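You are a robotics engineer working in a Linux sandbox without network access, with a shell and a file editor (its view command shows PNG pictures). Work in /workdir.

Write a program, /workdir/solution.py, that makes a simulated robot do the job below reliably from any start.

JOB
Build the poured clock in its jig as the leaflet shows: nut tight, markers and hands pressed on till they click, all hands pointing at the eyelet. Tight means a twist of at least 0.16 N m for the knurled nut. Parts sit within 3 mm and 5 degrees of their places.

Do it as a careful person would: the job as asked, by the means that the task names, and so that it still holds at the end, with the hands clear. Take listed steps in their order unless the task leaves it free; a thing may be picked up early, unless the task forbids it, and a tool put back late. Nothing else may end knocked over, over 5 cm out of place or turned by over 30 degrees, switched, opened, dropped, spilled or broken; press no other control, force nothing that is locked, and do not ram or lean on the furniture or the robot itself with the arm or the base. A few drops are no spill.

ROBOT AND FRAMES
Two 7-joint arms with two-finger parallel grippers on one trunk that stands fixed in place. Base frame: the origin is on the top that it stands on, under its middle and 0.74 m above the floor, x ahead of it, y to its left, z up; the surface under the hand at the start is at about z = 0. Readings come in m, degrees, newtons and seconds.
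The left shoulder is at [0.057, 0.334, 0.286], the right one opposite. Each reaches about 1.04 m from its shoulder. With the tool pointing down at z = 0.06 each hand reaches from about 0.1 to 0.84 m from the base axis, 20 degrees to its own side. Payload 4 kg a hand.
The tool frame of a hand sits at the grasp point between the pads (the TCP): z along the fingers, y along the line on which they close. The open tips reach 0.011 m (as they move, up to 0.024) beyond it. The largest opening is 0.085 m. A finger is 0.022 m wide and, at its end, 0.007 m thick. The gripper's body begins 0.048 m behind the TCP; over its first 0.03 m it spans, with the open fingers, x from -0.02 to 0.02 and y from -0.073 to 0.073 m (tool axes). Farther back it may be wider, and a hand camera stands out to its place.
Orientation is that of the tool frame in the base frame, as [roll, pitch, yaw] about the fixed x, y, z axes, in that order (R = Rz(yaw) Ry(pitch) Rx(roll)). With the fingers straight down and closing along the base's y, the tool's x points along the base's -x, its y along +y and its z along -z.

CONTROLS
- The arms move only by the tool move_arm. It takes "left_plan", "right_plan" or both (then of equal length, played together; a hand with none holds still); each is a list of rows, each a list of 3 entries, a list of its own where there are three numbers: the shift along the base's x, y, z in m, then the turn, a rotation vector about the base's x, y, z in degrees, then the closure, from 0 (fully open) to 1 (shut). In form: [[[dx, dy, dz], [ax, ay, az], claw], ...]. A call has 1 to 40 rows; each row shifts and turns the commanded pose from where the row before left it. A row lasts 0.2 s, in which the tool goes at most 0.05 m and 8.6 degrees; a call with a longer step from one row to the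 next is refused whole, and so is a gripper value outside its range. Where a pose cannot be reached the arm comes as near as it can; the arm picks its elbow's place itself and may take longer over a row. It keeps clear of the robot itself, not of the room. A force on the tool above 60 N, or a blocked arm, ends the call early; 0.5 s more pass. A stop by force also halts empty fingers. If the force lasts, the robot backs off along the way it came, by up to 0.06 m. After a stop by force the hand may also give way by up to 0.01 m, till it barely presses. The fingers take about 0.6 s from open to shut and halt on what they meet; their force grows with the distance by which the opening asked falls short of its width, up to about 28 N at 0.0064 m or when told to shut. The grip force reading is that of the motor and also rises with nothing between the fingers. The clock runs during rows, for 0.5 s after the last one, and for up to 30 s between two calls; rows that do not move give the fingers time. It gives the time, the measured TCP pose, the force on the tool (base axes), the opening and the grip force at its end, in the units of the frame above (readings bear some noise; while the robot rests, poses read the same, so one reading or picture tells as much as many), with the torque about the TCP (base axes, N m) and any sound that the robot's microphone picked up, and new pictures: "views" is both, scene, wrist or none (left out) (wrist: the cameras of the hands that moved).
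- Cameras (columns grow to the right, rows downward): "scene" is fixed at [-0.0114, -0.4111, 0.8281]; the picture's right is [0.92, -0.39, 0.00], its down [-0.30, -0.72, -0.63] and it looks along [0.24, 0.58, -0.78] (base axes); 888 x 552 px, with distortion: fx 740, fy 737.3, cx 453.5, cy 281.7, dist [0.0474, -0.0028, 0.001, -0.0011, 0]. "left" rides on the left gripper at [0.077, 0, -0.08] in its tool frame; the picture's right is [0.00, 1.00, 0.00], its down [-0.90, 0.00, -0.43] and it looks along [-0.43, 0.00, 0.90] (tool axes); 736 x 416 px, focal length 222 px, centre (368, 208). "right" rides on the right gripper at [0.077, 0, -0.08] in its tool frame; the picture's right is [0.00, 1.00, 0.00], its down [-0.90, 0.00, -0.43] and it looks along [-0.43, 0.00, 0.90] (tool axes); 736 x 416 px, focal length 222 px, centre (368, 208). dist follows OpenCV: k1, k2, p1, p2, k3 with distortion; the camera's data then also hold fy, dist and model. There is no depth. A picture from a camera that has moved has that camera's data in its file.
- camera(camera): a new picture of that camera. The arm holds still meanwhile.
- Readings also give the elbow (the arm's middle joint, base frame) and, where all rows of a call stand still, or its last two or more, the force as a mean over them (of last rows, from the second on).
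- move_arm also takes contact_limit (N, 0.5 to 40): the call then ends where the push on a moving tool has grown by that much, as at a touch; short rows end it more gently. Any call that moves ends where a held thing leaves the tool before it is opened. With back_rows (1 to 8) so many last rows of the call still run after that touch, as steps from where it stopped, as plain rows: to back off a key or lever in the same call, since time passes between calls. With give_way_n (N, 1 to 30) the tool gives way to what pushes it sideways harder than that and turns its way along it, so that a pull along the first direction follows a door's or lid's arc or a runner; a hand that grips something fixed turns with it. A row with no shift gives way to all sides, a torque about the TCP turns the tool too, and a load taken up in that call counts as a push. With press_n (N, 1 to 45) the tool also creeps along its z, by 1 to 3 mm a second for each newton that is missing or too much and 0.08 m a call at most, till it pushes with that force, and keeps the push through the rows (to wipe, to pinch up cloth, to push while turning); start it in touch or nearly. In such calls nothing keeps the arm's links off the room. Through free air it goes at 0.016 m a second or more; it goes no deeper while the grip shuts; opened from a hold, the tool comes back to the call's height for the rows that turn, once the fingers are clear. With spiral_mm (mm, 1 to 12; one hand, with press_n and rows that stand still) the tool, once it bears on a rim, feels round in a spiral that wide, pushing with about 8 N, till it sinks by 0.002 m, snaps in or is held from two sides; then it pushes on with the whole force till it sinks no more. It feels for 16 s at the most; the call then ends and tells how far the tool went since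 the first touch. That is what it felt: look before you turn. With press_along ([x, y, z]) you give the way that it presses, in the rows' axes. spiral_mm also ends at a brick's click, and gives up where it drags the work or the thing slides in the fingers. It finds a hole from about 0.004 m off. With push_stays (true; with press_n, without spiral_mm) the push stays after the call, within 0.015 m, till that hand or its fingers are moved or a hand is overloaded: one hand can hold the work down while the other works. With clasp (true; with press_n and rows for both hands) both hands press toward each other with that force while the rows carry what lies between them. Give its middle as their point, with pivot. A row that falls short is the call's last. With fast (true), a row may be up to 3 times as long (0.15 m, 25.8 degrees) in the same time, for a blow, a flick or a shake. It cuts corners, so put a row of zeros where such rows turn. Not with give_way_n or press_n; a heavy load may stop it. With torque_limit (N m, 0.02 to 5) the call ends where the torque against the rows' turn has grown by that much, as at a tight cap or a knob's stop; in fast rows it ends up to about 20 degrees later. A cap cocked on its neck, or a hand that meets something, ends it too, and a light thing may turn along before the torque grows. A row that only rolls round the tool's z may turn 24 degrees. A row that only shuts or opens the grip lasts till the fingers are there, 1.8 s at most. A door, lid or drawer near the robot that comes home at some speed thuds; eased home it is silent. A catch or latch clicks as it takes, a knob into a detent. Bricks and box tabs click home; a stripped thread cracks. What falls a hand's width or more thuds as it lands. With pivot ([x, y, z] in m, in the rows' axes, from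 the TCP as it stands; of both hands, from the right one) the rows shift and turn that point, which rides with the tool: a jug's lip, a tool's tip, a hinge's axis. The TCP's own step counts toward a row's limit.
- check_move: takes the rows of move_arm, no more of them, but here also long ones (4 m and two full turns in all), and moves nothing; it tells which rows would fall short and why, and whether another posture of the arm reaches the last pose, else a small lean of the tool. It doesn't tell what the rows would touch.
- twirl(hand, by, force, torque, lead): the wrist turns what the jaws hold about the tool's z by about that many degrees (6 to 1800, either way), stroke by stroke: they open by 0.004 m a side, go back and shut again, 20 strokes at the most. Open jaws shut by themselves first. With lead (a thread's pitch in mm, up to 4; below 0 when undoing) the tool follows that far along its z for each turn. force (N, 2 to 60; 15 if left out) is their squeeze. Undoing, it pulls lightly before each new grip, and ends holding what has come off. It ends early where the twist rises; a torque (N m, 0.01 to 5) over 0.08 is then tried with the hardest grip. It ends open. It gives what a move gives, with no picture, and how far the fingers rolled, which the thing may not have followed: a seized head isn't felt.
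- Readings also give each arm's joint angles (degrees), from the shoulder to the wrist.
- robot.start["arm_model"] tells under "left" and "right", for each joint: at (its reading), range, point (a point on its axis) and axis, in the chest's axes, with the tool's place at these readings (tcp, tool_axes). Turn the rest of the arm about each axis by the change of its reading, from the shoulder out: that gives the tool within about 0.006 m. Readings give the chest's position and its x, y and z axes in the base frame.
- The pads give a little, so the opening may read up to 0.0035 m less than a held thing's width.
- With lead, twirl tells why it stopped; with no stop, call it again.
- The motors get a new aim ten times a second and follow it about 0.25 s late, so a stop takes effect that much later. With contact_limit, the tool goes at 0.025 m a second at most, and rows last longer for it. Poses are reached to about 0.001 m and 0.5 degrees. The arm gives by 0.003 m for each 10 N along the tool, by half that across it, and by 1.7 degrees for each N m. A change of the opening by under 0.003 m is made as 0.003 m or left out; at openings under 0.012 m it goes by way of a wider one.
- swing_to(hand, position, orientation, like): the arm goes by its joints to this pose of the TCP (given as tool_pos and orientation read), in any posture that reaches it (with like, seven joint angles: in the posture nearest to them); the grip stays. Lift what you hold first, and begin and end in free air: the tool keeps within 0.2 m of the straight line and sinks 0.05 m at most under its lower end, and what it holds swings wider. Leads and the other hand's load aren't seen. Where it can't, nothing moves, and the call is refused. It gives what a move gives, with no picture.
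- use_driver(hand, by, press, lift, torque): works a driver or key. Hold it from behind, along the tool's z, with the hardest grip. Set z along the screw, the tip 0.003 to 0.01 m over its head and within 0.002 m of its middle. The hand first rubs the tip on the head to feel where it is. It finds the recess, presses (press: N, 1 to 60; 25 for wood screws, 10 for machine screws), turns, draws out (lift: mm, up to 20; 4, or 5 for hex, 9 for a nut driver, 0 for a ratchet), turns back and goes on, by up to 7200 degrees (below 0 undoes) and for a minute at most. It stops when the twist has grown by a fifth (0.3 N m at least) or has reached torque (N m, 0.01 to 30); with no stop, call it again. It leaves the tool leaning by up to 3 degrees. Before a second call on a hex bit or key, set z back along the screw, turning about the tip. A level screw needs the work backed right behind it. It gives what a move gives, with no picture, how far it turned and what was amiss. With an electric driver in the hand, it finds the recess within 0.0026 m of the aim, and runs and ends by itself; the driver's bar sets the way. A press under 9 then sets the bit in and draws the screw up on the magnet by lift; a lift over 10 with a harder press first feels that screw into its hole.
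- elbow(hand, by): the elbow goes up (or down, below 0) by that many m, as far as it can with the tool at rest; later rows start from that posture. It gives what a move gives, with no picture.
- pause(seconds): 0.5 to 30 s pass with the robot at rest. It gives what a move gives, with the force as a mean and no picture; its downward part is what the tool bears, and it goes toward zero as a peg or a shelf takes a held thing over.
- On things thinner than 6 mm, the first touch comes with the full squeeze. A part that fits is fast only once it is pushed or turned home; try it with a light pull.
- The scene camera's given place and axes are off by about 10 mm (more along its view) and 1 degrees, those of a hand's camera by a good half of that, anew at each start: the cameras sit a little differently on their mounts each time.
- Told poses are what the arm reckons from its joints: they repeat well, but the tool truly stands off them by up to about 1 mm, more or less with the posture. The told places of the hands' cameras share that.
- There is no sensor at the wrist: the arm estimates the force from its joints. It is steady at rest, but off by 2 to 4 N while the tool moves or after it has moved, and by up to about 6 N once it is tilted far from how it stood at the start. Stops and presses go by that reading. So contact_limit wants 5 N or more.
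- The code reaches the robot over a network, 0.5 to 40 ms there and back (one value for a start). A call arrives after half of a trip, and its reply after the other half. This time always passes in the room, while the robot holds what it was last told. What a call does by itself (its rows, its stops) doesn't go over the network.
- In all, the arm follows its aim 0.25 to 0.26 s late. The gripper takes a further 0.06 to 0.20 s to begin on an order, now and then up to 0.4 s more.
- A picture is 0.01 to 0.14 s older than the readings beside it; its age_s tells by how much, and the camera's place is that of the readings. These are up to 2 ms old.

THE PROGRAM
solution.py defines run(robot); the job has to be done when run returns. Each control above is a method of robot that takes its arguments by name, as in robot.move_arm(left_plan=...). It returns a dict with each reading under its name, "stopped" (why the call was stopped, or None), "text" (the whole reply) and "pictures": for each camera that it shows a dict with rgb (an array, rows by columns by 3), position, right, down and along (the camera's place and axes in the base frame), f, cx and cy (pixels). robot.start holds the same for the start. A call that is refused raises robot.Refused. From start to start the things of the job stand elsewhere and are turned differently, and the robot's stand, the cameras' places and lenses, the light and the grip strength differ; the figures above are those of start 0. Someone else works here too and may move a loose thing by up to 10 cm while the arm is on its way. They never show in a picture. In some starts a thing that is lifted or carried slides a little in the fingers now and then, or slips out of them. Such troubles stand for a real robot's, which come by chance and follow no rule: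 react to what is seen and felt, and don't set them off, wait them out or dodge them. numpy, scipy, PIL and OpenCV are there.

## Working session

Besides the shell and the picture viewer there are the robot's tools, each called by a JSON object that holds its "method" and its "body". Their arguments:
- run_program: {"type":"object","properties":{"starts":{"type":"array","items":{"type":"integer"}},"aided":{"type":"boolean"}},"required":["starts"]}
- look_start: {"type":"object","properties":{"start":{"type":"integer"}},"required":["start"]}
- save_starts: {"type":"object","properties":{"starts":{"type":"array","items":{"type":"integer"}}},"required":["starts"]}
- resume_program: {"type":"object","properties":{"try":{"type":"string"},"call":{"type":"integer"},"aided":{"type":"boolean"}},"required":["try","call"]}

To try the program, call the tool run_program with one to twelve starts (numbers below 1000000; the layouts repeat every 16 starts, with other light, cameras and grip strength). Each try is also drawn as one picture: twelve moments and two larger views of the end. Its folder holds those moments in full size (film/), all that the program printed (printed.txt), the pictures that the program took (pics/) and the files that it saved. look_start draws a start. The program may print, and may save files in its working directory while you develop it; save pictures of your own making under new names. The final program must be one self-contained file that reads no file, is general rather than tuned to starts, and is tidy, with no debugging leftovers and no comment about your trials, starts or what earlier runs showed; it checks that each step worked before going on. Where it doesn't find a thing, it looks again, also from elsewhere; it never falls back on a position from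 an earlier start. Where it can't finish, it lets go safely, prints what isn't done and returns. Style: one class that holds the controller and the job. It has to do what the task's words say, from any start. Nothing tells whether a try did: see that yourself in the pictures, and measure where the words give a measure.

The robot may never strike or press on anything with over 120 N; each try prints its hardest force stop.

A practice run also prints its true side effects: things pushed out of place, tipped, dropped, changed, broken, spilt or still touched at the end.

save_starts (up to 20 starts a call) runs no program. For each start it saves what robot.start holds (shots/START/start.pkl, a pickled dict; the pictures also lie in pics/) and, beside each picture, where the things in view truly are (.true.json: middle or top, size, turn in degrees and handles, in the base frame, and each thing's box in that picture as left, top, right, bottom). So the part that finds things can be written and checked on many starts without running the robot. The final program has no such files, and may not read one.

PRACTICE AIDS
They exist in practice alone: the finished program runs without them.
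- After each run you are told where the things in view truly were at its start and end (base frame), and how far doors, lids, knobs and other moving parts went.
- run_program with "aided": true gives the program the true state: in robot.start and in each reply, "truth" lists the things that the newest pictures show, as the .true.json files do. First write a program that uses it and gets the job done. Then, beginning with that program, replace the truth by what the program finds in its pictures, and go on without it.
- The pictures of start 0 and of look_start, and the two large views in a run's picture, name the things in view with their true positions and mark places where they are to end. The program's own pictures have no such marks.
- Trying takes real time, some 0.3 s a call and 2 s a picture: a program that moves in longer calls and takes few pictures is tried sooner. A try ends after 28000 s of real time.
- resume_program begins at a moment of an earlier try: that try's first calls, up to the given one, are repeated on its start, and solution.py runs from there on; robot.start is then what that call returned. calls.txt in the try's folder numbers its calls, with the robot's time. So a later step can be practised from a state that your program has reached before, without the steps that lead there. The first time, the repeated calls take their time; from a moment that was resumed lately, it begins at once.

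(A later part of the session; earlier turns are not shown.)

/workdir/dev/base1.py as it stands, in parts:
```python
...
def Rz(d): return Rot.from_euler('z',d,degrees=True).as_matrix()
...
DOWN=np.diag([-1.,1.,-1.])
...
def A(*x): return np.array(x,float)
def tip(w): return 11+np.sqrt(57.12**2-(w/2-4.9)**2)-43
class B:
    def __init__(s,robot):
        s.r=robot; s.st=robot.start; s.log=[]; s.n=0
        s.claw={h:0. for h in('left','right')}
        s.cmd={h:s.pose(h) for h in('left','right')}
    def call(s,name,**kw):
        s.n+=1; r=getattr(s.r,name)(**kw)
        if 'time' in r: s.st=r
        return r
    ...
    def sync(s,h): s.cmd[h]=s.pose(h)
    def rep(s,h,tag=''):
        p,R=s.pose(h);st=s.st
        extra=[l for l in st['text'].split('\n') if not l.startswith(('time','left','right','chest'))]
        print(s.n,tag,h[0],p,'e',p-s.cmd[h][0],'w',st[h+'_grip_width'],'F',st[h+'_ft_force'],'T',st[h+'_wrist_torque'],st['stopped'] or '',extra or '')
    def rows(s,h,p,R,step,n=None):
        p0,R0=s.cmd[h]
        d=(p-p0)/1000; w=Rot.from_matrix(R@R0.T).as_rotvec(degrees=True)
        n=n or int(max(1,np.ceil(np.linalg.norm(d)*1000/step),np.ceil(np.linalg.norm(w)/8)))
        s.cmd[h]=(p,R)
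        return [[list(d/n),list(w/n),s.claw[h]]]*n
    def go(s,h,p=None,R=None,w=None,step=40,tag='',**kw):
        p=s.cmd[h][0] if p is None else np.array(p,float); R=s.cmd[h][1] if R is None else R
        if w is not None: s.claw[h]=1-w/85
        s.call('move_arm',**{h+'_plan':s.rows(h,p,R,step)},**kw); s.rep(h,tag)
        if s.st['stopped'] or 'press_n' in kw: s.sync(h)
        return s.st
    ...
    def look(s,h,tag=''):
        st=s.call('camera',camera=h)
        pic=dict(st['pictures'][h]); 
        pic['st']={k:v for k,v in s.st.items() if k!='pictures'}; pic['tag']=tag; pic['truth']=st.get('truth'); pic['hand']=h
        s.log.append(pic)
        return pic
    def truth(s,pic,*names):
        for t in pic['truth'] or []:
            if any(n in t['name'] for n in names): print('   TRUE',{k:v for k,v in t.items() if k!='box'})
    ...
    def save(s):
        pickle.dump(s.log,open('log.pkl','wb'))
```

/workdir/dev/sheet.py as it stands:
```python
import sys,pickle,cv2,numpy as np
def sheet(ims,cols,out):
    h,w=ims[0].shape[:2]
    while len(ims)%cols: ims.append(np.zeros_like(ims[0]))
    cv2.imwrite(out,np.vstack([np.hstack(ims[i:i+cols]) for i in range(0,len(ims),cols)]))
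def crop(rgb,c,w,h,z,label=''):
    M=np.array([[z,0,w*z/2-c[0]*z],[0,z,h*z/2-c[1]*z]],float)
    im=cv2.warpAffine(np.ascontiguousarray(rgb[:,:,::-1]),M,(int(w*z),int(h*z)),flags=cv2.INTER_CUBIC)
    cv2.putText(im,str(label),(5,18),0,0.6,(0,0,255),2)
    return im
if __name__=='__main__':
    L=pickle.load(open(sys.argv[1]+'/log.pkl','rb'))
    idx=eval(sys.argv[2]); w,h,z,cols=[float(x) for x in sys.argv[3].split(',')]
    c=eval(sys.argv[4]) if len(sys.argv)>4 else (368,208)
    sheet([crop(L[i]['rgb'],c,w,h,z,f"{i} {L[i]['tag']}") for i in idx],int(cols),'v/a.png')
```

{"method": "run_program", "body": {"starts": [0], "aided": true}}

```text
start 0: the program ran to its end; ended at 54 s after 56 calls; force stops 0; side effects: none; picture: runs/006_start0/film.png
truly, at the start (base frame, m): clock movement middle [0.476, 0.229, 0.027], turned 13.0 degrees; poured clock face middle [0.26, 0.285, 0.048], turned -99.0 degrees; rubber washer middle [0.43, -0.066, 0.018], turned -113.0 degrees; steel washer middle [0.409, -0.113, 0.017], turned -113.0 degrees; large hour marker middle [0.147, 0.091, 0.008], turned 172.0 degrees; small hour marker middle [0.28, -0.081, 0.016], turned -90.0 degrees; small hour marker middle [0.191, -0.129, 0.008], turned -71.0 degrees; large hour marker middle [0.182, 0.0, 0.008], turned 153.0 degrees; small hour marker middle [0.359, -0.009, 0.008], turned 158.0 degrees; small hour marker middle [0.242, -0.081, 0.016], turned -90.0 degrees; large hour marker middle [0.092, -0.01, 0.008], turned -142.0 degrees; small hour marker middle [0.318, -0.157, 0.016], turned -90.0 degrees; small hour marker middle [0.145, 0.001, 0.008], turned 3.0 degrees; large hour marker middle [0.318, -0.081, 0.016], turned -90.0 degrees;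 small hour marker middle [0.121, -0.09, 0.008], turned -78.0 degrees; knurled nut middle [0.388, -0.161, 0.02], turned -113.0 degrees
truly, at the end (base frame, m): clock movement middle [0.316, 0.101, 0.055], turned 0.0 degrees; poured clock face middle [0.26, 0.285, 0.048], turned -99.0 degrees; rubber washer middle [0.316, 0.101, 0.046], turned -90.0 degrees; steel washer middle [0.409, -0.113, 0.017], turned -113.0 degrees; large hour marker middle [0.147, 0.091, 0.008], turned 172.0 degrees; small hour marker middle [0.28, -0.081, 0.016], turned -90.0 degrees; small hour marker middle [0.191, -0.129, 0.008], turned -71.0 degrees; large hour marker middle [0.182, 0.0, 0.008], turned 153.0 degrees; small hour marker middle [0.359, -0.009, 0.008], turned 158.0 degrees; small hour marker middle [0.242, -0.081, 0.016], turned -90.0 degrees; large hour marker middle [0.092, -0.01, 0.008], turned -142.0 degrees; small hour marker middle [0.318, -0.157, 0.016], turned -90.0 degrees; small hour marker middle [0.145, 0.001, 0.008], turned 3.0 degrees; large hour marker middle [0.318, -0.081, 0.016], turned -90.0 degrees; small hour marker middle [0.121, -0.09, 0.008], turned -78.0 degrees; knurled nut middle [0.388, -0.161, 0.02], turned -113.0 degrees
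'size': [0.056, 0.056, 0.055], 'yaw': 0.0, 'tilt': 0, 'foot_top_z': [0.028, 0.083]}
38  l [400.7 299.7 200.3] e [ 0.7 -0.3  0.3] w 0.0699 F [1.5, -2.9, 0.7] T [0.36, 0.21, -0.06]  
39  r [429.2 -65.   99.1] e [ 0.1  0.2 -0.9] w 0.0403 F [-1.2, -0.6, 0.4] T [0.1, -0.19, 0.05]  
40  r [429.7 -64.8  47.8] e [ 0.6   0.4  -0.17] w 0.0403 F [-0.7, -0.6, 2.0] T [0.09, -0.09, 0.08]  
41  r [429.5 -65.   44.6] e [ 0.4   0.2  -0.37] w 0.0403 F [-1.5, -0.4, 2.0] T [0.07, -0.27, 0.16]  
42  r [429.4 -65.   42.7] e [0.7  0.4  0.36] w 0.0403 F [-1.1, -0.2, 0.7] T [0.11, -0.21, 0.17]  
43  r [428.6 -65.   38.9] e [0.2  0.6  0.29] w 0.0403 F [-0.5, 0.1, 0.7] T [0.08, -0.15, 0.13]  
   fine err [-0.5   0.2  -0.07]
44  r [429.5 -65.5  38.9] e [1.1  0.1  0.29] w 0.0274 F [-2.0, -0.2, 0.0] T [0.13, -0.4, 0.1]  
45  r [429.6 -65.  130.3] e [0.5 0.2 0.3] w 0.0274 F [-0.8, -0.1, -0.6] T [0.05, -0.11, 0.0]  
   TRUE {'name': 'rubber washer', 'centre': [0.431, -0.066, 0.11], 'size': [0.027, 0.027, 0.003], 'yaw': -113.0, 'tilt': 2, 'foot_top_z': [0.108, 0.112]}
47  r [314.2 100.6 129.6] e [-0.2  0.4 -0.4] w 0.0274 F [-0.6, -0.3, 0.6] T [0.16, -0.11, 0.05]  
48  r [314.6 100.7 117.2] e [0.2  0.5  0.23] w 0.0274 F [0.3, -0.8, 0.9] T [0.14, -0.03, 0.02]  
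49  r [314.9 100.5 114.1] e [0.5  0.3  0.13] w 0.0274 F [0.6, -0.2, 0.3] T [0.11, 0.1, -0.02]  
50  r [314.5 100.6 110.6] e [ 0.6   0.7  -0.24] w 0.0274 F [-1.1, -0.3, 1.1] T [0.06, -0.16, 0.04]  
51  r [314.4 100.  108.4] e [0.6  0.5  0.19] w 0.0274 F [-0.3, -1.4, 1.2] T [0.25, -0.05, 0.02]  
   fine err [ 0.   -0.2   0.43]
53 seat r [314.7 100.9  67.8] e [0.3  0.7  3.33] w 0.0274 F [-1.2, -0.2, 1.2] T [0.02, -0.13, 0.08] stopped in row 11 (right hand): the force on the tool changed by as much as was asked; the commanded pose now lies on the row's line, as far along as the tool got ["stopped in row 11 (right hand): the force on the tool changed by as much as was asked; the commanded pose now lies on the row's line, as far along as the tool got"]
54  r [314.7 100.8  67.7] e [ 0.  -0.1 -0.1] w 0.0403 F [-0.9, -0.3, 0.2] T [0.04, -0.16, 0.08]  
55  r [315.9 101.2 137.8] e [1.2 0.3 0. ] w 0.0403 F [-1.0, 0.4, 0.1] T [0.0, -0.09, 0.01]  
   TRUE {'name': 'clock movement', 'centre': [0.316, 0.101, 0.055], 'size': [0.056, 0.056, 0.055], 'yaw': 0.0, 'tilt': 0, 'foot_top_z': [0.028, 0.083]}
   TRUE {'name': 'rubber washer', 'centre': [0.316, 0.101, 0.046], 'size': [0.027, 0.027, 0.003], 'yaw': -90.0, 'tilt': 0, 'foot_top_z': [0.044, 0.047]}
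```

```bash
cd /workdir; d=$(ls -d runs/*|tail -1); head -42 $d/printed.txt | cut -c1-700; python3 dev/sheet.py $d "range(7)" 240,220,2,4 "(368,230)"
```

```text
{'stopped': None, 'text': 'left hand would fall short: row 1, 2 (row 1: joint 4 at its end (1 is at the shoulder); short by 0.063 m and 0.0 degrees; no clear posture reaches the last pose from here; it does with the tool turned by [7.0, 13.0, 0.0] degrees about the base axes)', 'left hand would fall short': 'row 1, 2 (row 1: joint 4 at its end (1 is at the shoulder); short by 0.063 m and 0.0 degrees; no clear posture reaches the last pose from here; it does with the tool turned by [7.0, 13.0, 0.0] degrees about the base axes)', 'pictures': {}}
{'stopped': None, 'text': 'left hand would fall short: row 1 (row 1: the arm would meet the other arm; short by 0.055 m and 0.0 degrees; no clear posture reaches the last pose from here; it does with the tool turned by [-15.0, 0.0, 0.0] degrees about the base axes)', 'left hand would fall short': 'row 1 (row 1: the arm would meet the other arm; short by 0.055 m and 0.0 degrees; no clear posture reaches the last pose from here; it does with the tool turned by [-15.0, 0.0, 0.0] degrees about the base axes)', 'pictures': {}}
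{'stopped': None, 'text': 'every row is in reach', 'every row is in reach': '', 'pictures': {}}
4  r [ 400.1 -200.2  300. ] e [ 0.1 -0.2  0. ] w 0.0851 F [-0.9, 0.2, -0.4] T [-0.02, -0.07, 0.15]  
5  l [419.4 399.6  40.6] e [-0.6 -0.4  0.6] w 0.0 F [0.9, -2.6, 0.4] T [0.45, 0.01, 0.12]  
6  l [419.7 399.6  32.3] e [-0.3 -0.4  0.3] w 0.0 F [1.0, -1.5, 1.8] T [0.18, 0.14, 0.12]  
7 touch l [419.8 399.8  24. ] e [-0.2 -0.2 24. ] w 0.0 F [1.0, -2.7, 0.9] T [0.32, 0.0, 0.03] stopped in row 7 (left hand): the force on the tool changed by as much as was asked; the commanded pose now lies on the row's line, as far along as the tool got ["stopped in row 7 (left hand): the force on the tool changed by as much as was asked; the commanded pose now lies on the row's line, as far along as the tool got"]
8  l [419.3 399.6  33.7] e [-0.5 -0.2 -0.3] w 0.0 F [1.4, -1.1, 0.4] T [0.14, 0.11, -0.01]  
9  l [419.7 399.9  32.1] e [-0.3 -0.1  0.1] w 0.0118 F [1.7, -1.9, 1.4] T [0.21, 0.18, 0.09]  
10 touch l [419.9 399.9  24.4] e [-0.1 -0.1 24.4] w 0.0118 F [0.9, -1.4, 3.2] T [0.14, 0.09, 0.25] stopped in row 6 (left hand): the force on the tool changed by as much as was asked; the commanded pose now lies on the row's line, as far along as the tool got ["stopped in row 6 (left hand): the force on the tool changed by as much as was asked; the commanded pose now lies on the row's line, as far along as the tool got"]
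11  l [419.4 400.4  34.3] e [-0.5  0.5 -0.1] w 0.0118 F [2.2, -1.5, -0.2] T [0.13, 0.24, -0.03]  
12  l [419.7 400.3  32. ] e [-0.3  0.3  0. ] w 0.0562 F [2.0, -1.9, 0.3] T [0.19, 0.18, 0.04]  
13 touch l [419.6 400.   19.7] e [-0.4  0.  19.7] w 0.0562 F [0.8, -0.3, 3.5] T [-0.15, 0.16, 0.14] stopped in row 8 (left hand): the force on the tool changed by as much as was asked; the commanded pose now lies on the row's line, as far along as the tool got ["stopped in row 8 (left hand): the force on the tool changed by as much as was asked; the commanded pose now lies on the row's line, as far along as the tool got"]
14  l [419.9 400.5  29.8] e [0.3 0.5 0.1] w 0.0562 F [-0.2, -2.3, 1.5] T [0.27, -0.06, -0.05]  
15  l [420.  400.2  31.8] e [ 0.   0.2 -0.2] w 0.0851 F [0.4, -1.8, 1.1] T [0.21, 0.02, 0.01]  
16 touch l [420.3 400.3  10.8] e [ 0.3  0.3 10.8] w 0.0851 F [-0.8, -0.6, 3.9] T [0.01, -0.28, 0.02] stopped in row 13 (left hand): the force on the tool changed by as much as was asked; the commanded pose now lies on the row's line, as far along as the tool got ["stopped in row 13 (left hand): the force on the tool changed by as much as was asked; the commanded pose now lies on the row's line, as far along as the tool got"]
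17  l [420.1 399.8  20.8] e [-0.2 -0.5  0. ] w 0.0851 F [0.3, -2.1, 1.8] T [0.23, -0.04, -0.02]  
18  l [420.2 399.8 101. ] e [ 0.2 -0.2  1. ] w 0.0751 F [0.6, -1.1, 1.4] T [0.11, 0.09, 0.09]  
19  l [476.2 228.5  99.6] e [ 0.  -0.3 -0.4] w 0.0751 F [1.9, -0.9, 0.4] T [0.02, 0.22, 0.05]  
21  l [475.7 228.8  37.4] e [-0.5   0.    0.16] w 0.0751 F [2.4, -1.3, 1.7] T [0.08, 0.21, 0.05]  
22  l [475.7 228.7  34.2] e [-0.5  -0.1  -0.04] w 0.0751 F [2.1, -2.0, 2.8] T [0.13, 0.19, 0.03]  
23  l [476.6 228.5  30.8] e [-0.1  -0.4  -0.48] w 0.0751 F [1.6, -2.0, 3.3] T [0.14, 0.13, 0.07]  
24  l [475.9 229.6  28.9] e [-0.4   0.4   0.18] w 0.0751 F [1.5, -1.8, 3.2] T [0.17, 0.11, 0.03]  
   fine err [-0.3   0.8   0.66]
25  l [475.8 229.6  29. ] e [-0.5   0.4   0.28] w 0.0559 F [1.3, -1.7, 3.2] T [0.15, 0.1, 0.01]  
26  l [475.4 228.9  99.8] e [-0.8  0.1 -0.2] w 0.0559 F [0.8, 0.1, 1.1] T [-0.06, 0.07, 0.04]  
28  l [314.8  99.9  99.6] e [-0.3  0.5 -0.4] w 0.0559 F [1.7, -1.2, 1.1] T [0.28, 0.2, 0.06]  
29  l [314.7  99.   73.3] e [-0.4  -0.4   0.06] w 0.0559 F [1.2, -1.5, 1.0] T [0.15, 0.14, 0.07]  
30  l [314.8  99.2  69.7] e [-0.3  -0.2  -0.54] w 0.0559 F [0.2, -0.9, 0.6] T [0.01, -0.03, 0.12]  
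31  l [315.   99.3  67.6] e [-0.4  -0.3  -0.18] w 0.0559 F [-0.2, -1.4, 0.9] T [0.06, -0.08, 0.17]  
32  l [315.7  99.9  64.3] e [ 0.2   0.2  -0.12] w 0.0559 F [-0.1, -1.5, 0.9] T [0.08, -0.09, 0.09]  
   fine err [0.6  0.5  0.06]
34 seat l [315.1 100.1  56.8] e [-0.4   0.4   4.38] w 0.0559 F [-0.9, -1.4, 2.5] T [0.13, -0.02, -0.03] stopped in row 6 (left hand): the force on the tool changed by as much as was asked; the commanded pose now lies on the row's line, as far along as the tool got ["stopped in row 6 (left hand): the force on the tool changed by as much as was asked; the commanded pose now lies on the row's line, as far along as the tool got"]
35  l [316.2  99.4  57. ] e [ 1.1 -0.7  0.2] w 0.0699 F [0.3, -1.3, 1.9] T [0.06, 0.02, -0.04]  
36  l [316.   99.3 117.2] e [ 0.9 -0.8  0.4] w 0.0699 F [0.8, -0.6, 1.2] T [0.07, 0.1, 0.01]  
   TRUE {'name': 'clock movement', 'centre': [0.316, 0.1, 0.055], 'size': [0.056, 0.056, 0.055], 'yaw': 0.0, 'tilt': 0, 'foot_top_z': [0.028, 0.083]}
38  l [400.7 299.7 200.3] e [ 0.7 -0.3  0.3] w 0.0699 F [1.5, -2.9, 0.7] T [0.36, 0.21, -0.06]  
39  r [429.2 -65.   99.1] e [ 0.1  0.2 -0.9] w 0.0403 F [-1.2, -0.6, 0.4] T [0.1, -0.19, 0.05]  
40  r [429.7 -64.8  47.8] e [ 0.6   0.4  -0.17] w 0.0403 F [-0.7, -0.6, 2.0] T [0.09, -0.09, 0.08]  
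41  r [429.5 -65.   44.6] e [ 0.4   0.2  -0.37] w 0.0403 F [-1.5, -0.4, 2.0] T [0.07, -0.27, 0.16]  
42  r [429.4 -65.   42.7] e [0.7  0.4  0.36] w 0.0403 F [-1.1, -0.2, 0.7] T [0.11, -0.21, 0.17]  
43  r [428.6 -65.   38.9] e [0.2  0.6  0.29] w 0.0403 F [-0.5, 0.1, 0.7] T [0.08, -0.15, 0.13]  
```

View /workdir/v/a.png

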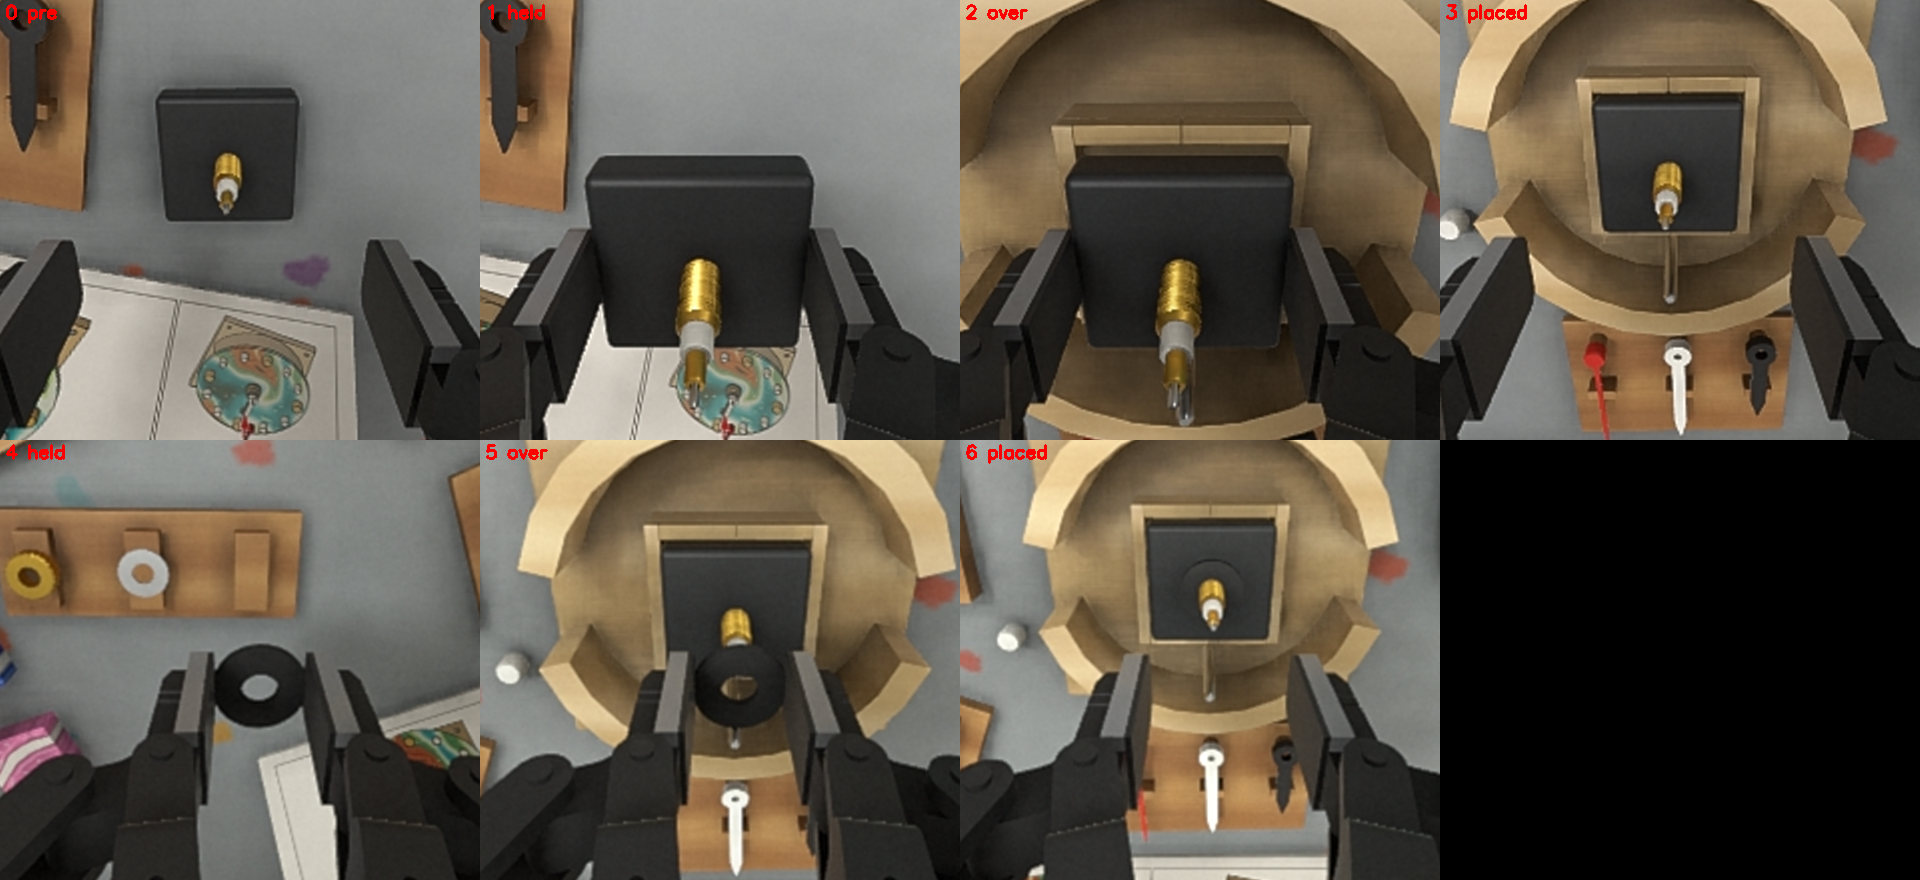

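```bash
cd /workdir; python3 - <<'E'
s=open('dev/base1.py').read()
s=s.replace("def tip(w): return 11+np.sqrt(57.12**2-(w/2-4.9)**2)-43","def tip(w): return 10.8+0.955*(np.sqrt(57.12**2-(w/2-4.9)**2)-43)\nimport builtins\n_f=open('dbg.txt','w')\ndef print(*a): builtins.print(*a,file=_f,flush=True)")
s=s.replace("s.claw={h:0. for h in('left','right')}","s.claw={h:max(0,1-s.st[h+'_grip_width']/0.085) for h in('left','right')}")
s=s.replace("st['stopped'] or '',extra or '')","[e[:230].replace('; the commanded pose now lies on the row\\'s line, as far along as the tool got','') for e in extra] or '')")
s+='''
    def both(s,pl,Rl,pr,Rr,step=20,tag='',**kw):
        n=max(int(np.ceil(max(np.linalg.norm(p-s.cmd[h][0])/step,np.degrees(Rot.from_matrix(R@s.cmd[h][1].T).magnitude())/5,1))) for h,p,R in(('left',pl,Rl),('right',pr,Rr)))
        s.call('move_arm',left_plan=s.rows('left',pl,Rl,step,n),right_plan=s.rows('right',pr,Rr,step,n),**kw)
        s.rep('left',tag);s.rep('right',tag)
        if s.st['stopped'] or 'press_n' in kw: s.sync('left');s.sync('right')
'''
open('dev/base1.py','w').write(s)
E
cat > dev/e5.py <<'E'
def run(robot):
    b=B(robot); L='left';R='right'
    off=A(-0.7,0.8,1.4)
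    def cradle(c,z,phi,gap,**kw):
        u=A(np.cos(np.radians(phi)),np.sin(np.radians(phi)),0);r=11+np.sqrt(90**2-25**2)+gap
        C=A(*c,z-8+tip(50));Q=Rz(phi)@DOWN
        b.both(C+u*r,Q,C-u*r+off,Q,**kw)
    b.go(R,[300,0,180],w=50); b.go(L,[380,350,180],w=50)
    c=(260.3,284.2)
    cradle(c,120,45,8); cradle(c,45,45,8); b.look(L,'around')
    for g in(1,0,-1,-2): cradle(c,45,45,g,tag='sq%d'%g)
    cradle(c,55,45,-2,step=5);cradle(c,100,45,-2,step=10);b.truth(b.look(L,'lifted'),'face');b.look(R,'lifted')
    j=(315.3,99.8)
    for t in(0.33,0.67,1): cradle(A(*c)*(1-t)+A(*j)*t,100,45+8.8*t,-2)
    cradle(j,86,53.8,-2,step=5);b.truth(b.look(L,'over'),'face')
    cradle(j,68,53.8,-2,step=4);b.truth(b.look(L,'over'),'face')
    cradle(j,42,53.8,-2,step=3,contact_limit=6);b.truth(b.look(L,'down'),'face')
    z=b.cmd[L][0][2]+8-tip(50)
    cradle(j,z,53.8,8,step=4);cradle(j,120,53.8,8);b.truth(b.look(L,'free'),'face','mov','rubb')
    b.save()
E
cat dev/base1.py dev/e5.py > solution.py
```

```text
(no output)
```

{"method": "resume_program", "body": {"try": "006_start0", "call": 56, "aided": true}}

```text
start 0: the program ran to its end; ended at 77 s after 25 calls; force stops 0; side effects: none; picture: runs/007_start0/film.png
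truly, at the start (base frame, m): clock movement middle [0.476, 0.229, 0.027], turned 13.0 degrees; poured clock face middle [0.26, 0.285, 0.048], turned -99.0 degrees; rubber washer middle [0.43, -0.066, 0.018], turned -113.0 degrees; steel washer middle [0.409, -0.113, 0.017], turned -113.0 degrees; large hour marker middle [0.147, 0.091, 0.008], turned 172.0 degrees; small hour marker middle [0.28, -0.081, 0.016], turned -90.0 degrees; small hour marker middle [0.191, -0.129, 0.008], turned -71.0 degrees; large hour marker middle [0.182, 0.0, 0.008], turned 153.0 degrees; small hour marker middle [0.359, -0.009, 0.008], turned 158.0 degrees; small hour marker middle [0.242, -0.081, 0.016], turned -90.0 degrees; large hour marker middle [0.092, -0.01, 0.008], turned -142.0 degrees; small hour marker middle [0.318, -0.157, 0.016], turned -90.0 degrees; small hour marker middle [0.145, 0.001, 0.008], turned 3.0 degrees; large hour marker middle [0.318, -0.081, 0.016], turned -90.0 degrees; small hour marker middle [0.121, -0.09, 0.008], turned -78.0 degrees; knurled nut middle [0.388, -0.161, 0.02], turned -113.0 degrees
truly, at the end (base frame, m): clock movement middle [0.316, 0.1, 0.055], turned 0.0 degrees; poured clock face middle [0.295, 0.169, 0.055], turned -97.0 degrees; rubber washer middle [0.316, 0.101, 0.046], turned -90.0 degrees; steel washer middle [0.409, -0.113, 0.017], turned -113.0 degrees; large hour marker middle [0.147, 0.091, 0.008], turned 172.0 degrees; small hour marker middle [0.28, -0.081, 0.016], turned -90.0 degrees; small hour marker middle [0.191, -0.129, 0.008], turned -71.0 degrees; large hour marker middle [0.182, 0.0, 0.008], turned 153.0 degrees; small hour marker middle [0.359, -0.009, 0.008], turned 158.0 degrees; small hour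 marker middle [0.242, -0.081, 0.016], turned -90.0 degrees; large hour marker middle [0.092, -0.01, 0.008], turned -142.0 degrees; small hour marker middle [0.318, -0.157, 0.016], turned -90.0 degrees; small hour marker middle [0.145, 0.001, 0.008], turned 3.0 degrees; large hour marker middle [0.318, -0.081, 0.016], turned -90.0 degrees; small hour marker middle [0.121, -0.09, 0.008], turned -78.0 degrees; knurled nut middle [0.388, -0.161, 0.02], turned -113.0 degrees
```

```bash
cd /workdir; d=$(ls -d runs/*|tail -1); cat $d/dbg.txt | cut -c1-300; python3 dev/sheet.py $d "[0,1,2,3,5,6]" 736,416,0.85,3
```

```text
1  r [299.2  -0.7 179.6] e [-0.8 -0.7 -0.4] w 0.0503 F [-1.1, -1.2, -0.3] T [0.32, -0.04, -0.04] 
2  l [379.5 350.3 179.4] e [-0.5  0.3 -0.6] w 0.05 F [1.6, -1.3, 1.0] T [0.2, 0.07, 0.06] 
3  l [334.2 359.8 133.1] e [-0.67  1.03  0.3 ] w 0.05 F [2.0, -1.4, 1.5] T [0.05, 0.35, -0.04] 
3  r [184.7 210.5 134.5] e [-0.33  0.07  0.3 ] w 0.0503 F [-1.4, 0.0, -0.4] T [0.04, -0.19, 0.09] 
4  l [334.  359.   57.7] e [-0.87  0.23 -0.1 ] w 0.05 F [1.3, -2.5, 2.3] T [0.49, 0.1, 0.04] 
4  r [184.4 210.3  59.2] e [-0.63 -0.13  0.  ] w 0.0503 F [-1.1, -1.4, 0.7] T [0.32, -0.22, -0.03] 
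6 sq1 l [329.6 354.4  57.5] e [-0.32  0.58 -0.3 ] w 0.05 F [0.8, -1.4, 2.9] T [0.27, 0.07, 0.06] 
6 sq1 r [189.8 214.8  59.4] e [-0.18 -0.58  0.2 ] w 0.0503 F [-1.2, -0.9, -0.3] T [0.11, -0.28, -0.04] 
7 sq0 l [328.6 353.5  57.7] e [-0.61  0.39 -0.1 ] w 0.05 F [0.5, -2.2, 3.1] T [0.38, 0.05, 0.06] 
7 sq0 r [190.1 215.8  59.4] e [-0.59 -0.29  0.2 ] w 0.0503 F [-2.3, -0.6, 0.0] T [0.08, -0.41, -0.02] 
8 sq-1 l [328.2 353.   57.8] e [-0.31  0.59  0.  ] w 0.05 F [1.5, -1.1, 2.8] T [0.28, 0.11, 0.02] 
8 sq-1 r [190.3 216.8  59.2] e [-1.09  0.01  0.  ] w 0.0503 F [-2.1, -1.5, 1.0] T [0.23, -0.33, -0.03] 
9 sq-2 l [328.3 353.   57.9] e [0.5 1.3 0.1] w 0.05 F [2.6, 0.7, 2.4] T [0.27, 0.09, 0.01] 
9 sq-2 r [190.8 216.7  59.1] e [-1.3 -0.8 -0.1] w 0.0503 F [-3.7, -2.4, 0.7] T [0.1, -0.28, -0.07] 
10  l [327.6 352.8  67.8] e [-0.2  1.1  0. ] w 0.05 F [2.8, 0.9, -0.4] T [0.32, -0.06, -0.09] 
10  r [190.9 216.3  68.4] e [-1.2 -1.2 -0.8] w 0.0503 F [-2.9, -3.1, 0.6] T [0.05, -0.08, -0.23] 
11  l [327.7 352.5 112.9] e [-0.1  0.8  0.1] w 0.05 F [2.7, 1.1, 0.7] T [0.2, 0.02, -0.06] 
11  r [190.9 216.1 114.1] e [-1.2 -1.4 -0.1] w 0.0503 F [-3.2, -2.6, -0.1] T [0.12, -0.15, -0.16] 
   TRUE {'name': 'poured clock face', 'centre': [0.259, 0.284, 0.1], 'size': [0.18, 0.18, 0.006], 'yaw': -99.0, 'tilt': 7, 'foot_top_z': [0.082, 0.118]}
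14  l [342.2 295.4 113.1] e [-0.24  1.22  0.3 ] w 0.05 F [3.2, 2.0, -0.4] T [-0.06, 0.08, -0.03] 
14  r [212.7 152.1 114.3] e [-1.06 -1.22  0.1 ] w 0.0503 F [-2.7, -2.0, -0.5] T [-0.08, -0.02, -0.19] 
15  l [356.9 234.6 112.4] e [-0.46 -0.13 -0.4 ] w 0.05 F [1.1, -1.7, 1.3] T [0.2, 0.13, -0.05] 
15  r [236.   87.5 114.4] e [-0.24  0.12  0.2 ] w 0.0503 F [-1.4, -0.2, 0.2] T [-0.01, -0.19, -0.05] 
16  l [371.8 177.  112.6] e [ 0.12  0.17 -0.2 ] w 0.05 F [1.6, -1.0, 1.2] T [-0.02, 0.34, 0.0] 
16  r [257.6  23.2 114.1] e [-0.62 -0.37 -0.1 ] w 0.0503 F [0.4, 0.8, 0.1] T [-0.04, 0.12, 0.05] 
17  l [371.4 177.   98.5] e [-0.28  0.17 -0.3 ] w 0.05 F [1.1, -0.5, 1.3] T [-0.1, 0.14, 0.03] 
17  r [258.   23.5 100.1] e [-0.22 -0.07 -0.1 ] w 0.0503 F [-1.2, 0.2, -0.2] T [0.07, -0.11, 0.21] 
   TRUE {'name': 'poured clock face', 'centre': [0.294, 0.166, 0.055], 'size': [0.18, 0.18, 0.006], 'yaw': -96.0, 'tilt': 24, 'foot_top_z': [0.003, 0.108]}
19  l [371.5 177.3  80.9] e [-0.18  0.47  0.1 ] w 0.05 F [0.5, -1.8, 1.7] T [0.09, 0.02, 0.13] 
19  r [257.5  23.   82. ] e [-0.72 -0.57 -0.2 ] w 0.0503 F [-1.2, -0.2, 0.1] T [0.09, -0.08, -0.01] 
   TRUE {'name': 'poured clock face', 'centre': [0.294, 0.166, 0.055], 'size': [0.18, 0.18, 0.006], 'yaw': -96.0, 'tilt': 24, 'foot_top_z': [0.003, 0.108]}
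21  l [372.4 178.3  67.7] e [ 0.72  1.47 12.9 ] w 0.0503 F [2.3, 1.0, 4.4] T [0.34, 0.2, 0.0] ['stopped in row 7 (left hand): the force on the tool changed by as much as was asked']
21  r [258.2  23.   67.7] e [-0.02 -0.57 11.5 ] w 0.0503 F [-1.4, 0.8, 0.9] T [-0.09, -0.23, 0.01] ['stopped in row 7 (left hand): the force on the tool changed by as much as was asked']
   TRUE {'name': 'poured clock face', 'centre': [0.295, 0.172, 0.063], 'size': [0.18, 0.18, 0.006], 'yaw': -96.0, 'tilt': 40, 'foot_top_z': [-0.001, 0.128]}
23  l [375.9 183.3  67.2] e [-1.68 -1.6  -0.5 ] w 0.0503 F [-0.8, -0.6, 2.3] T [0.08, -0.07, 0.05] 
23  r [252.4  16.2  68.8] e [ 0.08  0.7  -0.3 ] w 0.0503 F [-1.3, 0.4, 0.0] T [0.03, -0.01, 0.01] 
24  l [376.5 183.8 132.5] e [-1.08 -1.1  -0.3 ] w 0.05 F [1.7, -1.4, 1.7] T [0.14, 0.22, 0.03] 
24  r [251.8  16.1 134.5] e [-0.52  0.6   0.3 ] w 0.0503 F [-0.7, 0.1, -0.4] T [0.04, -0.11, -0.09] 
   TRUE {'name': 'clock movement', 'centre': [0.316, 0.1, 0.055], 'size': [0.056, 0.056, 0.055], 'yaw': 0.0, 'tilt': 0, 'foot_top_z': [0.028, 0.083]}
   TRUE {'name': 'poured clock face', 'centre': [0.295, 0.169, 0.055], 'size': [0.18, 0.18, 0.006], 'yaw': -97.0, 'tilt': 28, 'foot_top_z': [-0.003, 0.114]}
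   TRUE {'name': 'rubber washer', 'centre': [0.316, 0.101, 0.046], 'size': [0.027, 0.027, 0.003], 'yaw': -90.0, 'tilt': 0, 'foot_top_z': [0.044, 0.047]}
```

View /workdir/v/a.png

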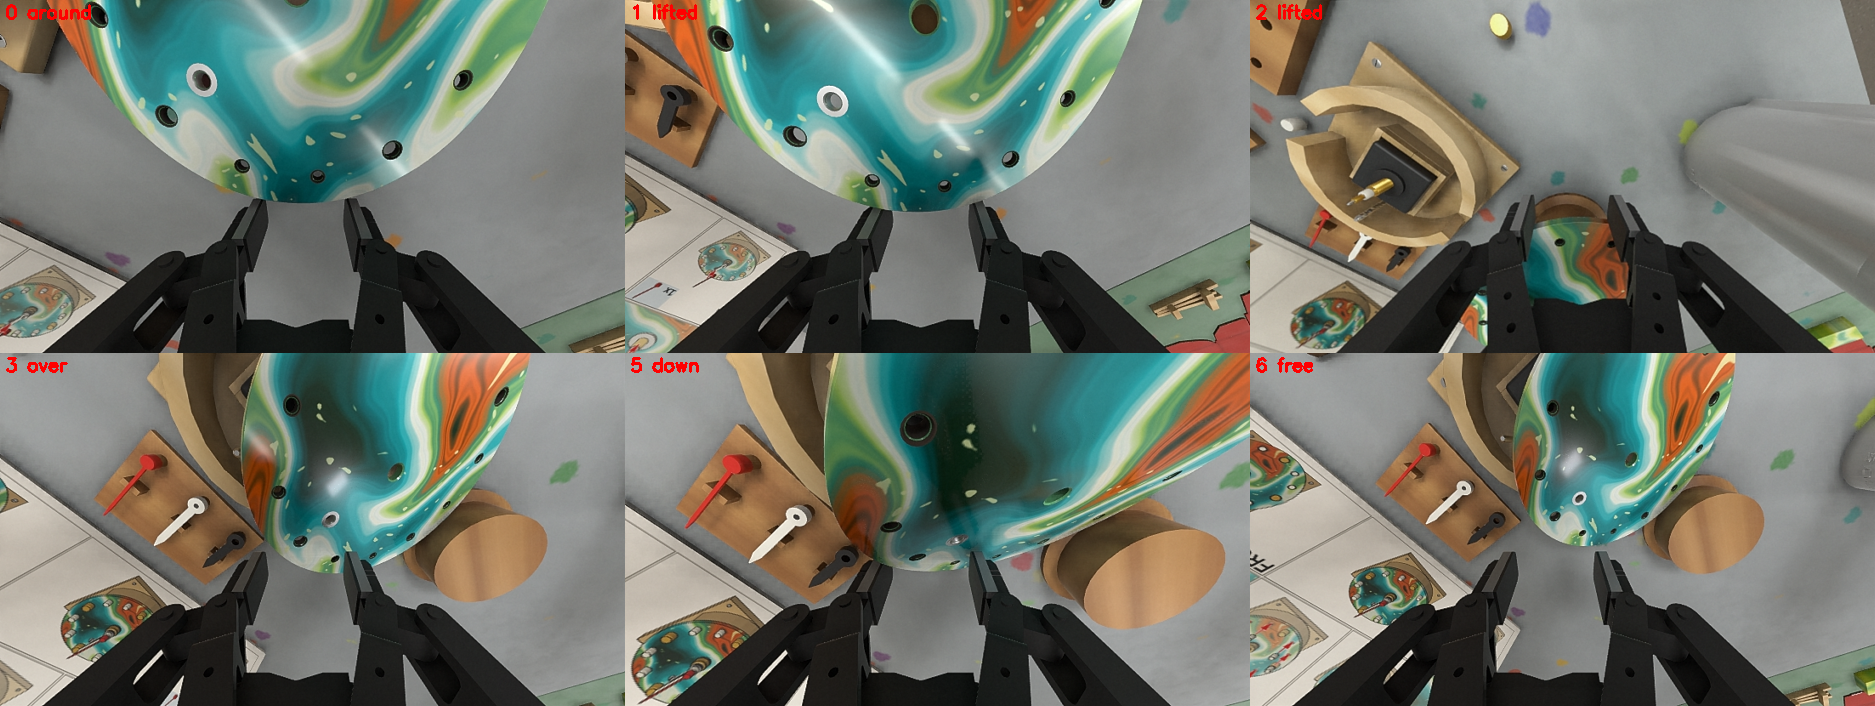

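```bash
cd /workdir; python3 - <<'E'
s=open('dev/e5.py').read()
s=s.replace("for g in(1,0,-1,-2): cradle(c,45,45,g,tag='sq%d'%g)","for g in(-1,-2,-3,-4,-5,-6): cradle(c,45,45,g,tag='sq%d'%g)")
s=s.replace("45,-2","45,-6").replace("t,-2","t,-6").replace("53.8,-2","53.8,-6").replace("cradle(c,45,45,8); b.look(L,'around')","cradle(c,45,45,8)")
open('dev/e5.py','w').write(s)
E
cat dev/base1.py dev/e5.py > solution.py
```

```text
(no output)
```

{"method": "resume_program", "body": {"try": "006_start0", "call": 56, "aided": true}}

```text
start 0: the program ran to its end; ended at 79 s after 26 calls; force stops 0; side effects: none; picture: runs/008_start0/film.png
truly, at the start (base frame, m): clock movement middle [0.476, 0.229, 0.027], turned 13.0 degrees; poured clock face middle [0.26, 0.285, 0.048], turned -99.0 degrees; rubber washer middle [0.43, -0.066, 0.018], turned -113.0 degrees; steel washer middle [0.409, -0.113, 0.017], turned -113.0 degrees; large hour marker middle [0.147, 0.091, 0.008], turned 172.0 degrees; small hour marker middle [0.28, -0.081, 0.016], turned -90.0 degrees; small hour marker middle [0.191, -0.129, 0.008], turned -71.0 degrees; large hour marker middle [0.182, 0.0, 0.008], turned 153.0 degrees; small hour marker middle [0.359, -0.009, 0.008], turned 158.0 degrees; small hour marker middle [0.242, -0.081, 0.016], turned -90.0 degrees; large hour marker middle [0.092, -0.01, 0.008], turned -142.0 degrees; small hour marker middle [0.318, -0.157, 0.016], turned -90.0 degrees; small hour marker middle [0.145, 0.001, 0.008], turned 3.0 degrees; large hour marker middle [0.318, -0.081, 0.016], turned -90.0 degrees; small hour marker middle [0.121, -0.09, 0.008], turned -78.0 degrees; knurled nut middle [0.388, -0.161, 0.02], turned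 -113.0 degrees
truly, at the end (base frame, m): clock movement middle [0.315, 0.1, 0.055], turned 0.0 degrees; poured clock face middle [0.315, 0.1, 0.05], turned -90.0 degrees; steel washer middle [0.409, -0.113, 0.017], turned -113.0 degrees; large hour marker middle [0.147, 0.091, 0.008], turned 172.0 degrees; small hour marker middle [0.28, -0.081, 0.016], turned -90.0 degrees; small hour marker middle [0.191, -0.129, 0.008], turned -71.0 degrees; large hour marker middle [0.182, 0.0, 0.008], turned 153.0 degrees; small hour marker middle [0.359, -0.009, 0.008], turned 158.0 degrees; small hour marker middle [0.242, -0.081, 0.016], turned -90.0 degrees; large hour marker middle [0.092, -0.01, 0.008], turned -142.0 degrees; small hour marker middle [0.318, -0.157, 0.016], turned -90.0 degrees; small hour marker middle [0.145, 0.001, 0.008], turned 3.0 degrees; large hour marker middle [0.318, -0.081, 0.016], turned -90.0 degrees; small hour marker middle [0.121, -0.09, 0.008], turned -78.0 degrees; knurled nut middle [0.388, -0.161, 0.02], turned -113.0 degrees; hour hand middle [0.458, 0.149, 0.017], turned -89.0 degrees
```

```bash
cd /workdir; d=$(ls -d runs/*|tail -1); tail -n +7 $d/dbg.txt | cut -c1-200; python3 dev/sheet.py $d "[0,4,5]" 736,416,0.85,3
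```

```text
5 sq-1 l [328.6 352.7  57.9] e [0.09 0.29 0.1 ] w 0.05 F [0.9, -0.9, 2.8] T [0.16, 0.08, 0.02] 
5 sq-1 r [191.5 216.3  59.5] e [ 0.11 -0.49  0.3 ] w 0.0503 F [-1.2, -1.2, 0.0] T [0.13, -0.3, -0.01] 
6 sq-2 l [328.1 353.2  57.9] e [0.3 1.5 0.1] w 0.05 F [2.5, 1.0, 2.3] T [0.2, 0.06, -0.01] 
6 sq-2 r [191.3 216.5  59.4] e [-0.8 -1.   0.2] w 0.0507 F [-2.3, -3.2, 0.4] T [0.1, -0.3, -0.09] 
7 sq-3 l [328.4 353.1  58. ] e [1.31 2.11 0.2 ] w 0.0503 F [3.3, 3.2, 2.4] T [0.19, 0.04, -0.11] 
7 sq-3 r [191.6 216.7  59.4] e [-1.21 -1.51  0.2 ] w 0.0507 F [-3.7, -4.6, 1.8] T [0.13, -0.31, -0.13] 
8 sq-4 l [328.4 353.   58.6] e [2.02 2.72 0.8 ] w 0.05 F [4.8, 4.9, 2.5] T [0.17, 0.01, -0.1] 
8 sq-4 r [191.6 216.8  59.1] e [-1.92 -2.12 -0.1 ] w 0.0507 F [-4.4, -6.5, 2.0] T [0.1, -0.25, -0.16] 
9 sq-5 l [328.4 353.   58.6] e [2.72 3.42 0.8 ] w 0.05 F [4.6, 4.7, 2.5] T [0.16, 0.0, -0.11] 
9 sq-5 r [191.6 216.8  59.1] e [-2.62 -2.82 -0.1 ] w 0.0507 F [-4.6, -6.6, 1.9] T [0.12, -0.27, -0.16] 
10 sq-6 l [328.1 353.1  58.4] e [3.13 4.23 0.6 ] w 0.05 F [6.6, 6.1, 2.8] T [0.21, 0.05, -0.04] 
10 sq-6 r [191.6 216.8  59.1] e [-3.33 -3.53 -0.1 ] w 0.0507 F [-6.2, -8.2, 3.3] T [0.08, -0.27, -0.15] 
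11  l [326.9 352.4  68.5] e [1.93 3.53 0.7 ] w 0.0503 F [6.6, 6.6, 0.8] T [0.26, -0.06, -0.09] 
11  r [190.3 216.2  67.2] e [-4.63 -4.13 -2.  ] w 0.0507 F [-6.9, -8.0, -1.1] T [0.1, -0.1, -0.3] 
12  l [327.  352.1 113.7] e [2.03 3.23 0.9 ] w 0.0503 F [7.5, 6.8, -0.8] T [0.1, 0.03, -0.16] 
12  r [190.3 216.4 112.3] e [-4.63 -3.93 -1.9 ] w 0.0507 F [-6.9, -8.3, -1.1] T [0.06, -0.14, -0.4] 
   TRUE {'name': 'poured clock face', 'centre': [0.259, 0.284, 0.102], 'size': [0.18, 0.18, 0.006], 'yaw': -99.0, 'tilt': 1, 'foot_top_z': [0.097, 0.107]}
15  l [342.1 295.2 113.2] e [2.34 3.99 0.4 ] w 0.0503 F [7.1, 6.9, 0.8] T [0.32, 0.07, -0.1] 
15  r [212.9 152.2 112.2] e [-3.54 -4.08 -2.  ] w 0.0507 F [-7.2, -8.8, -0.4] T [-0.09, -0.05, -0.2] 
16  l [357.  236.4 112.7] e [ 2.16  4.78 -0.1 ] w 0.0503 F [7.1, 6.9, 2.0] T [0.18, 0.18, -0.02] 
16  r [236.   86.5 112.9] e [-2.76 -3.98 -1.3 ] w 0.0507 F [-6.0, -7.8, -0.2] T [-0.09, 0.15, 0.0] 
17  l [371.  178.7 112.9] e [1.68 5.1  0.1 ] w 0.0503 F [6.9, 5.7, 1.4] T [0.12, 0.09, 0.0] 
17  r [257.9  22.6 112.5] e [-2.68 -4.2  -1.7 ] w 0.0507 F [-6.4, -6.5, -0.5] T [-0.15, 0.1, 0.06] 
18  l [371.3 178.6  98.7] e [ 1.98  5.   -0.1 ] w 0.0503 F [6.2, 5.4, 1.7] T [0.2, 0.02, 0.17] 
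18  r [258.4  22.3  98.9] e [-2.18 -4.5  -1.3 ] w 0.0507 F [-5.8, -7.3, 0.4] T [0.03, 0.0, 0.04] 
   TRUE {'name': 'poured clock face', 'centre': [0.315, 0.1, 0.088], 'size': [0.18, 0.18, 0.006], 'yaw': -89.0, 'tilt': 0, 'foot_top_z': [0.084, 0.092]}
20  l [371.6 178.2  80.8] e [2.28 4.6  0.  ] w 0.0503 F [7.4, 6.8, 1.4] T [0.17, 0.15, 0.04] 
20  r [258.3  22.1  81. ] e [-2.28 -4.7  -1.2 ] w 0.0507 F [-6.3, -7.3, 0.1] T [-0.06, -0.04, 0.0] 
   TRUE {'name': 'poured clock face', 'centre': [0.315, 0.1, 0.07], 'size': [0.18, 0.18, 0.006], 'yaw': -89.0, 'tilt': 0, 'foot_top_z': [0.067, 0.074]}
22  l [372.3 178.2  59.6] e [2.98 4.6  4.8 ] w 0.05 F [1.0, -0.1, 1.9] T [-0.01, 0.02, 0.06] ['stopped in row 9 (left hand): the force on the tool changed by as much as was asked']
22  r [258.9  21.8  60.1] e [-1.68 -5.    3.9 ] w 0.05 F [-0.6, -1.5, 0.4] T [0.16, 0.05, 0.04] ['stopped in row 9 (left hand): the force on the tool changed by as much as was asked']
   TRUE {'name': 'poured clock face', 'centre': [0.315, 0.1, 0.05], 'size': [0.18, 0.18, 0.006], 'yaw': -90.0, 'tilt': 0, 'foot_top_z': [0.047, 0.053]}
24  l [377.4 184.7  59.4] e [-0.18 -0.2  -0.2 ] w 0.05 F [0.7, -1.5, 1.7] T [0.21, -0.09, 0.11] 
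24  r [252.2  15.9  60.7] e [-0.12  0.4  -0.3 ] w 0.05 F [-0.8, 0.4, 0.8] T [0.04, -0.04, 0.0] 
25  l [377.6 184.7 132.8] e [ 0.02 -0.2   0.  ] w 0.05 F [0.7, -2.7, -0.3] T [0.29, 0.03, 0.06] 
25  r [252.5  15.4 134.6] e [ 0.18 -0.1   0.4 ] w 0.05 F [-0.2, -0.6, -0.9] T [0.17, -0.06, 0.01] 
   TRUE {'name': 'clock movement', 'centre': [0.315, 0.1, 0.055], 'size': [0.056, 0.056, 0.055], 'yaw': 0.0, 'tilt': 0, 'foot_top_z': [0.028, 0.083]}
   TRUE {'name': 'poured clock face', 'centre': [0.315, 0.1, 0.05], 'size': [0.18, 0.18, 0.006], 'yaw': -90.0, 'tilt': 0, 'foot_top_z': [0.047, 0.053]}
   TRUE {'name': 'rubber washer', 'centre': [0.316, 0.101, 0.045], 'size': [0.027, 0.027, 0.003], 'yaw': -90.0, 'tilt': 0, 'foot_top_z': [0.044, 0.047]}
```

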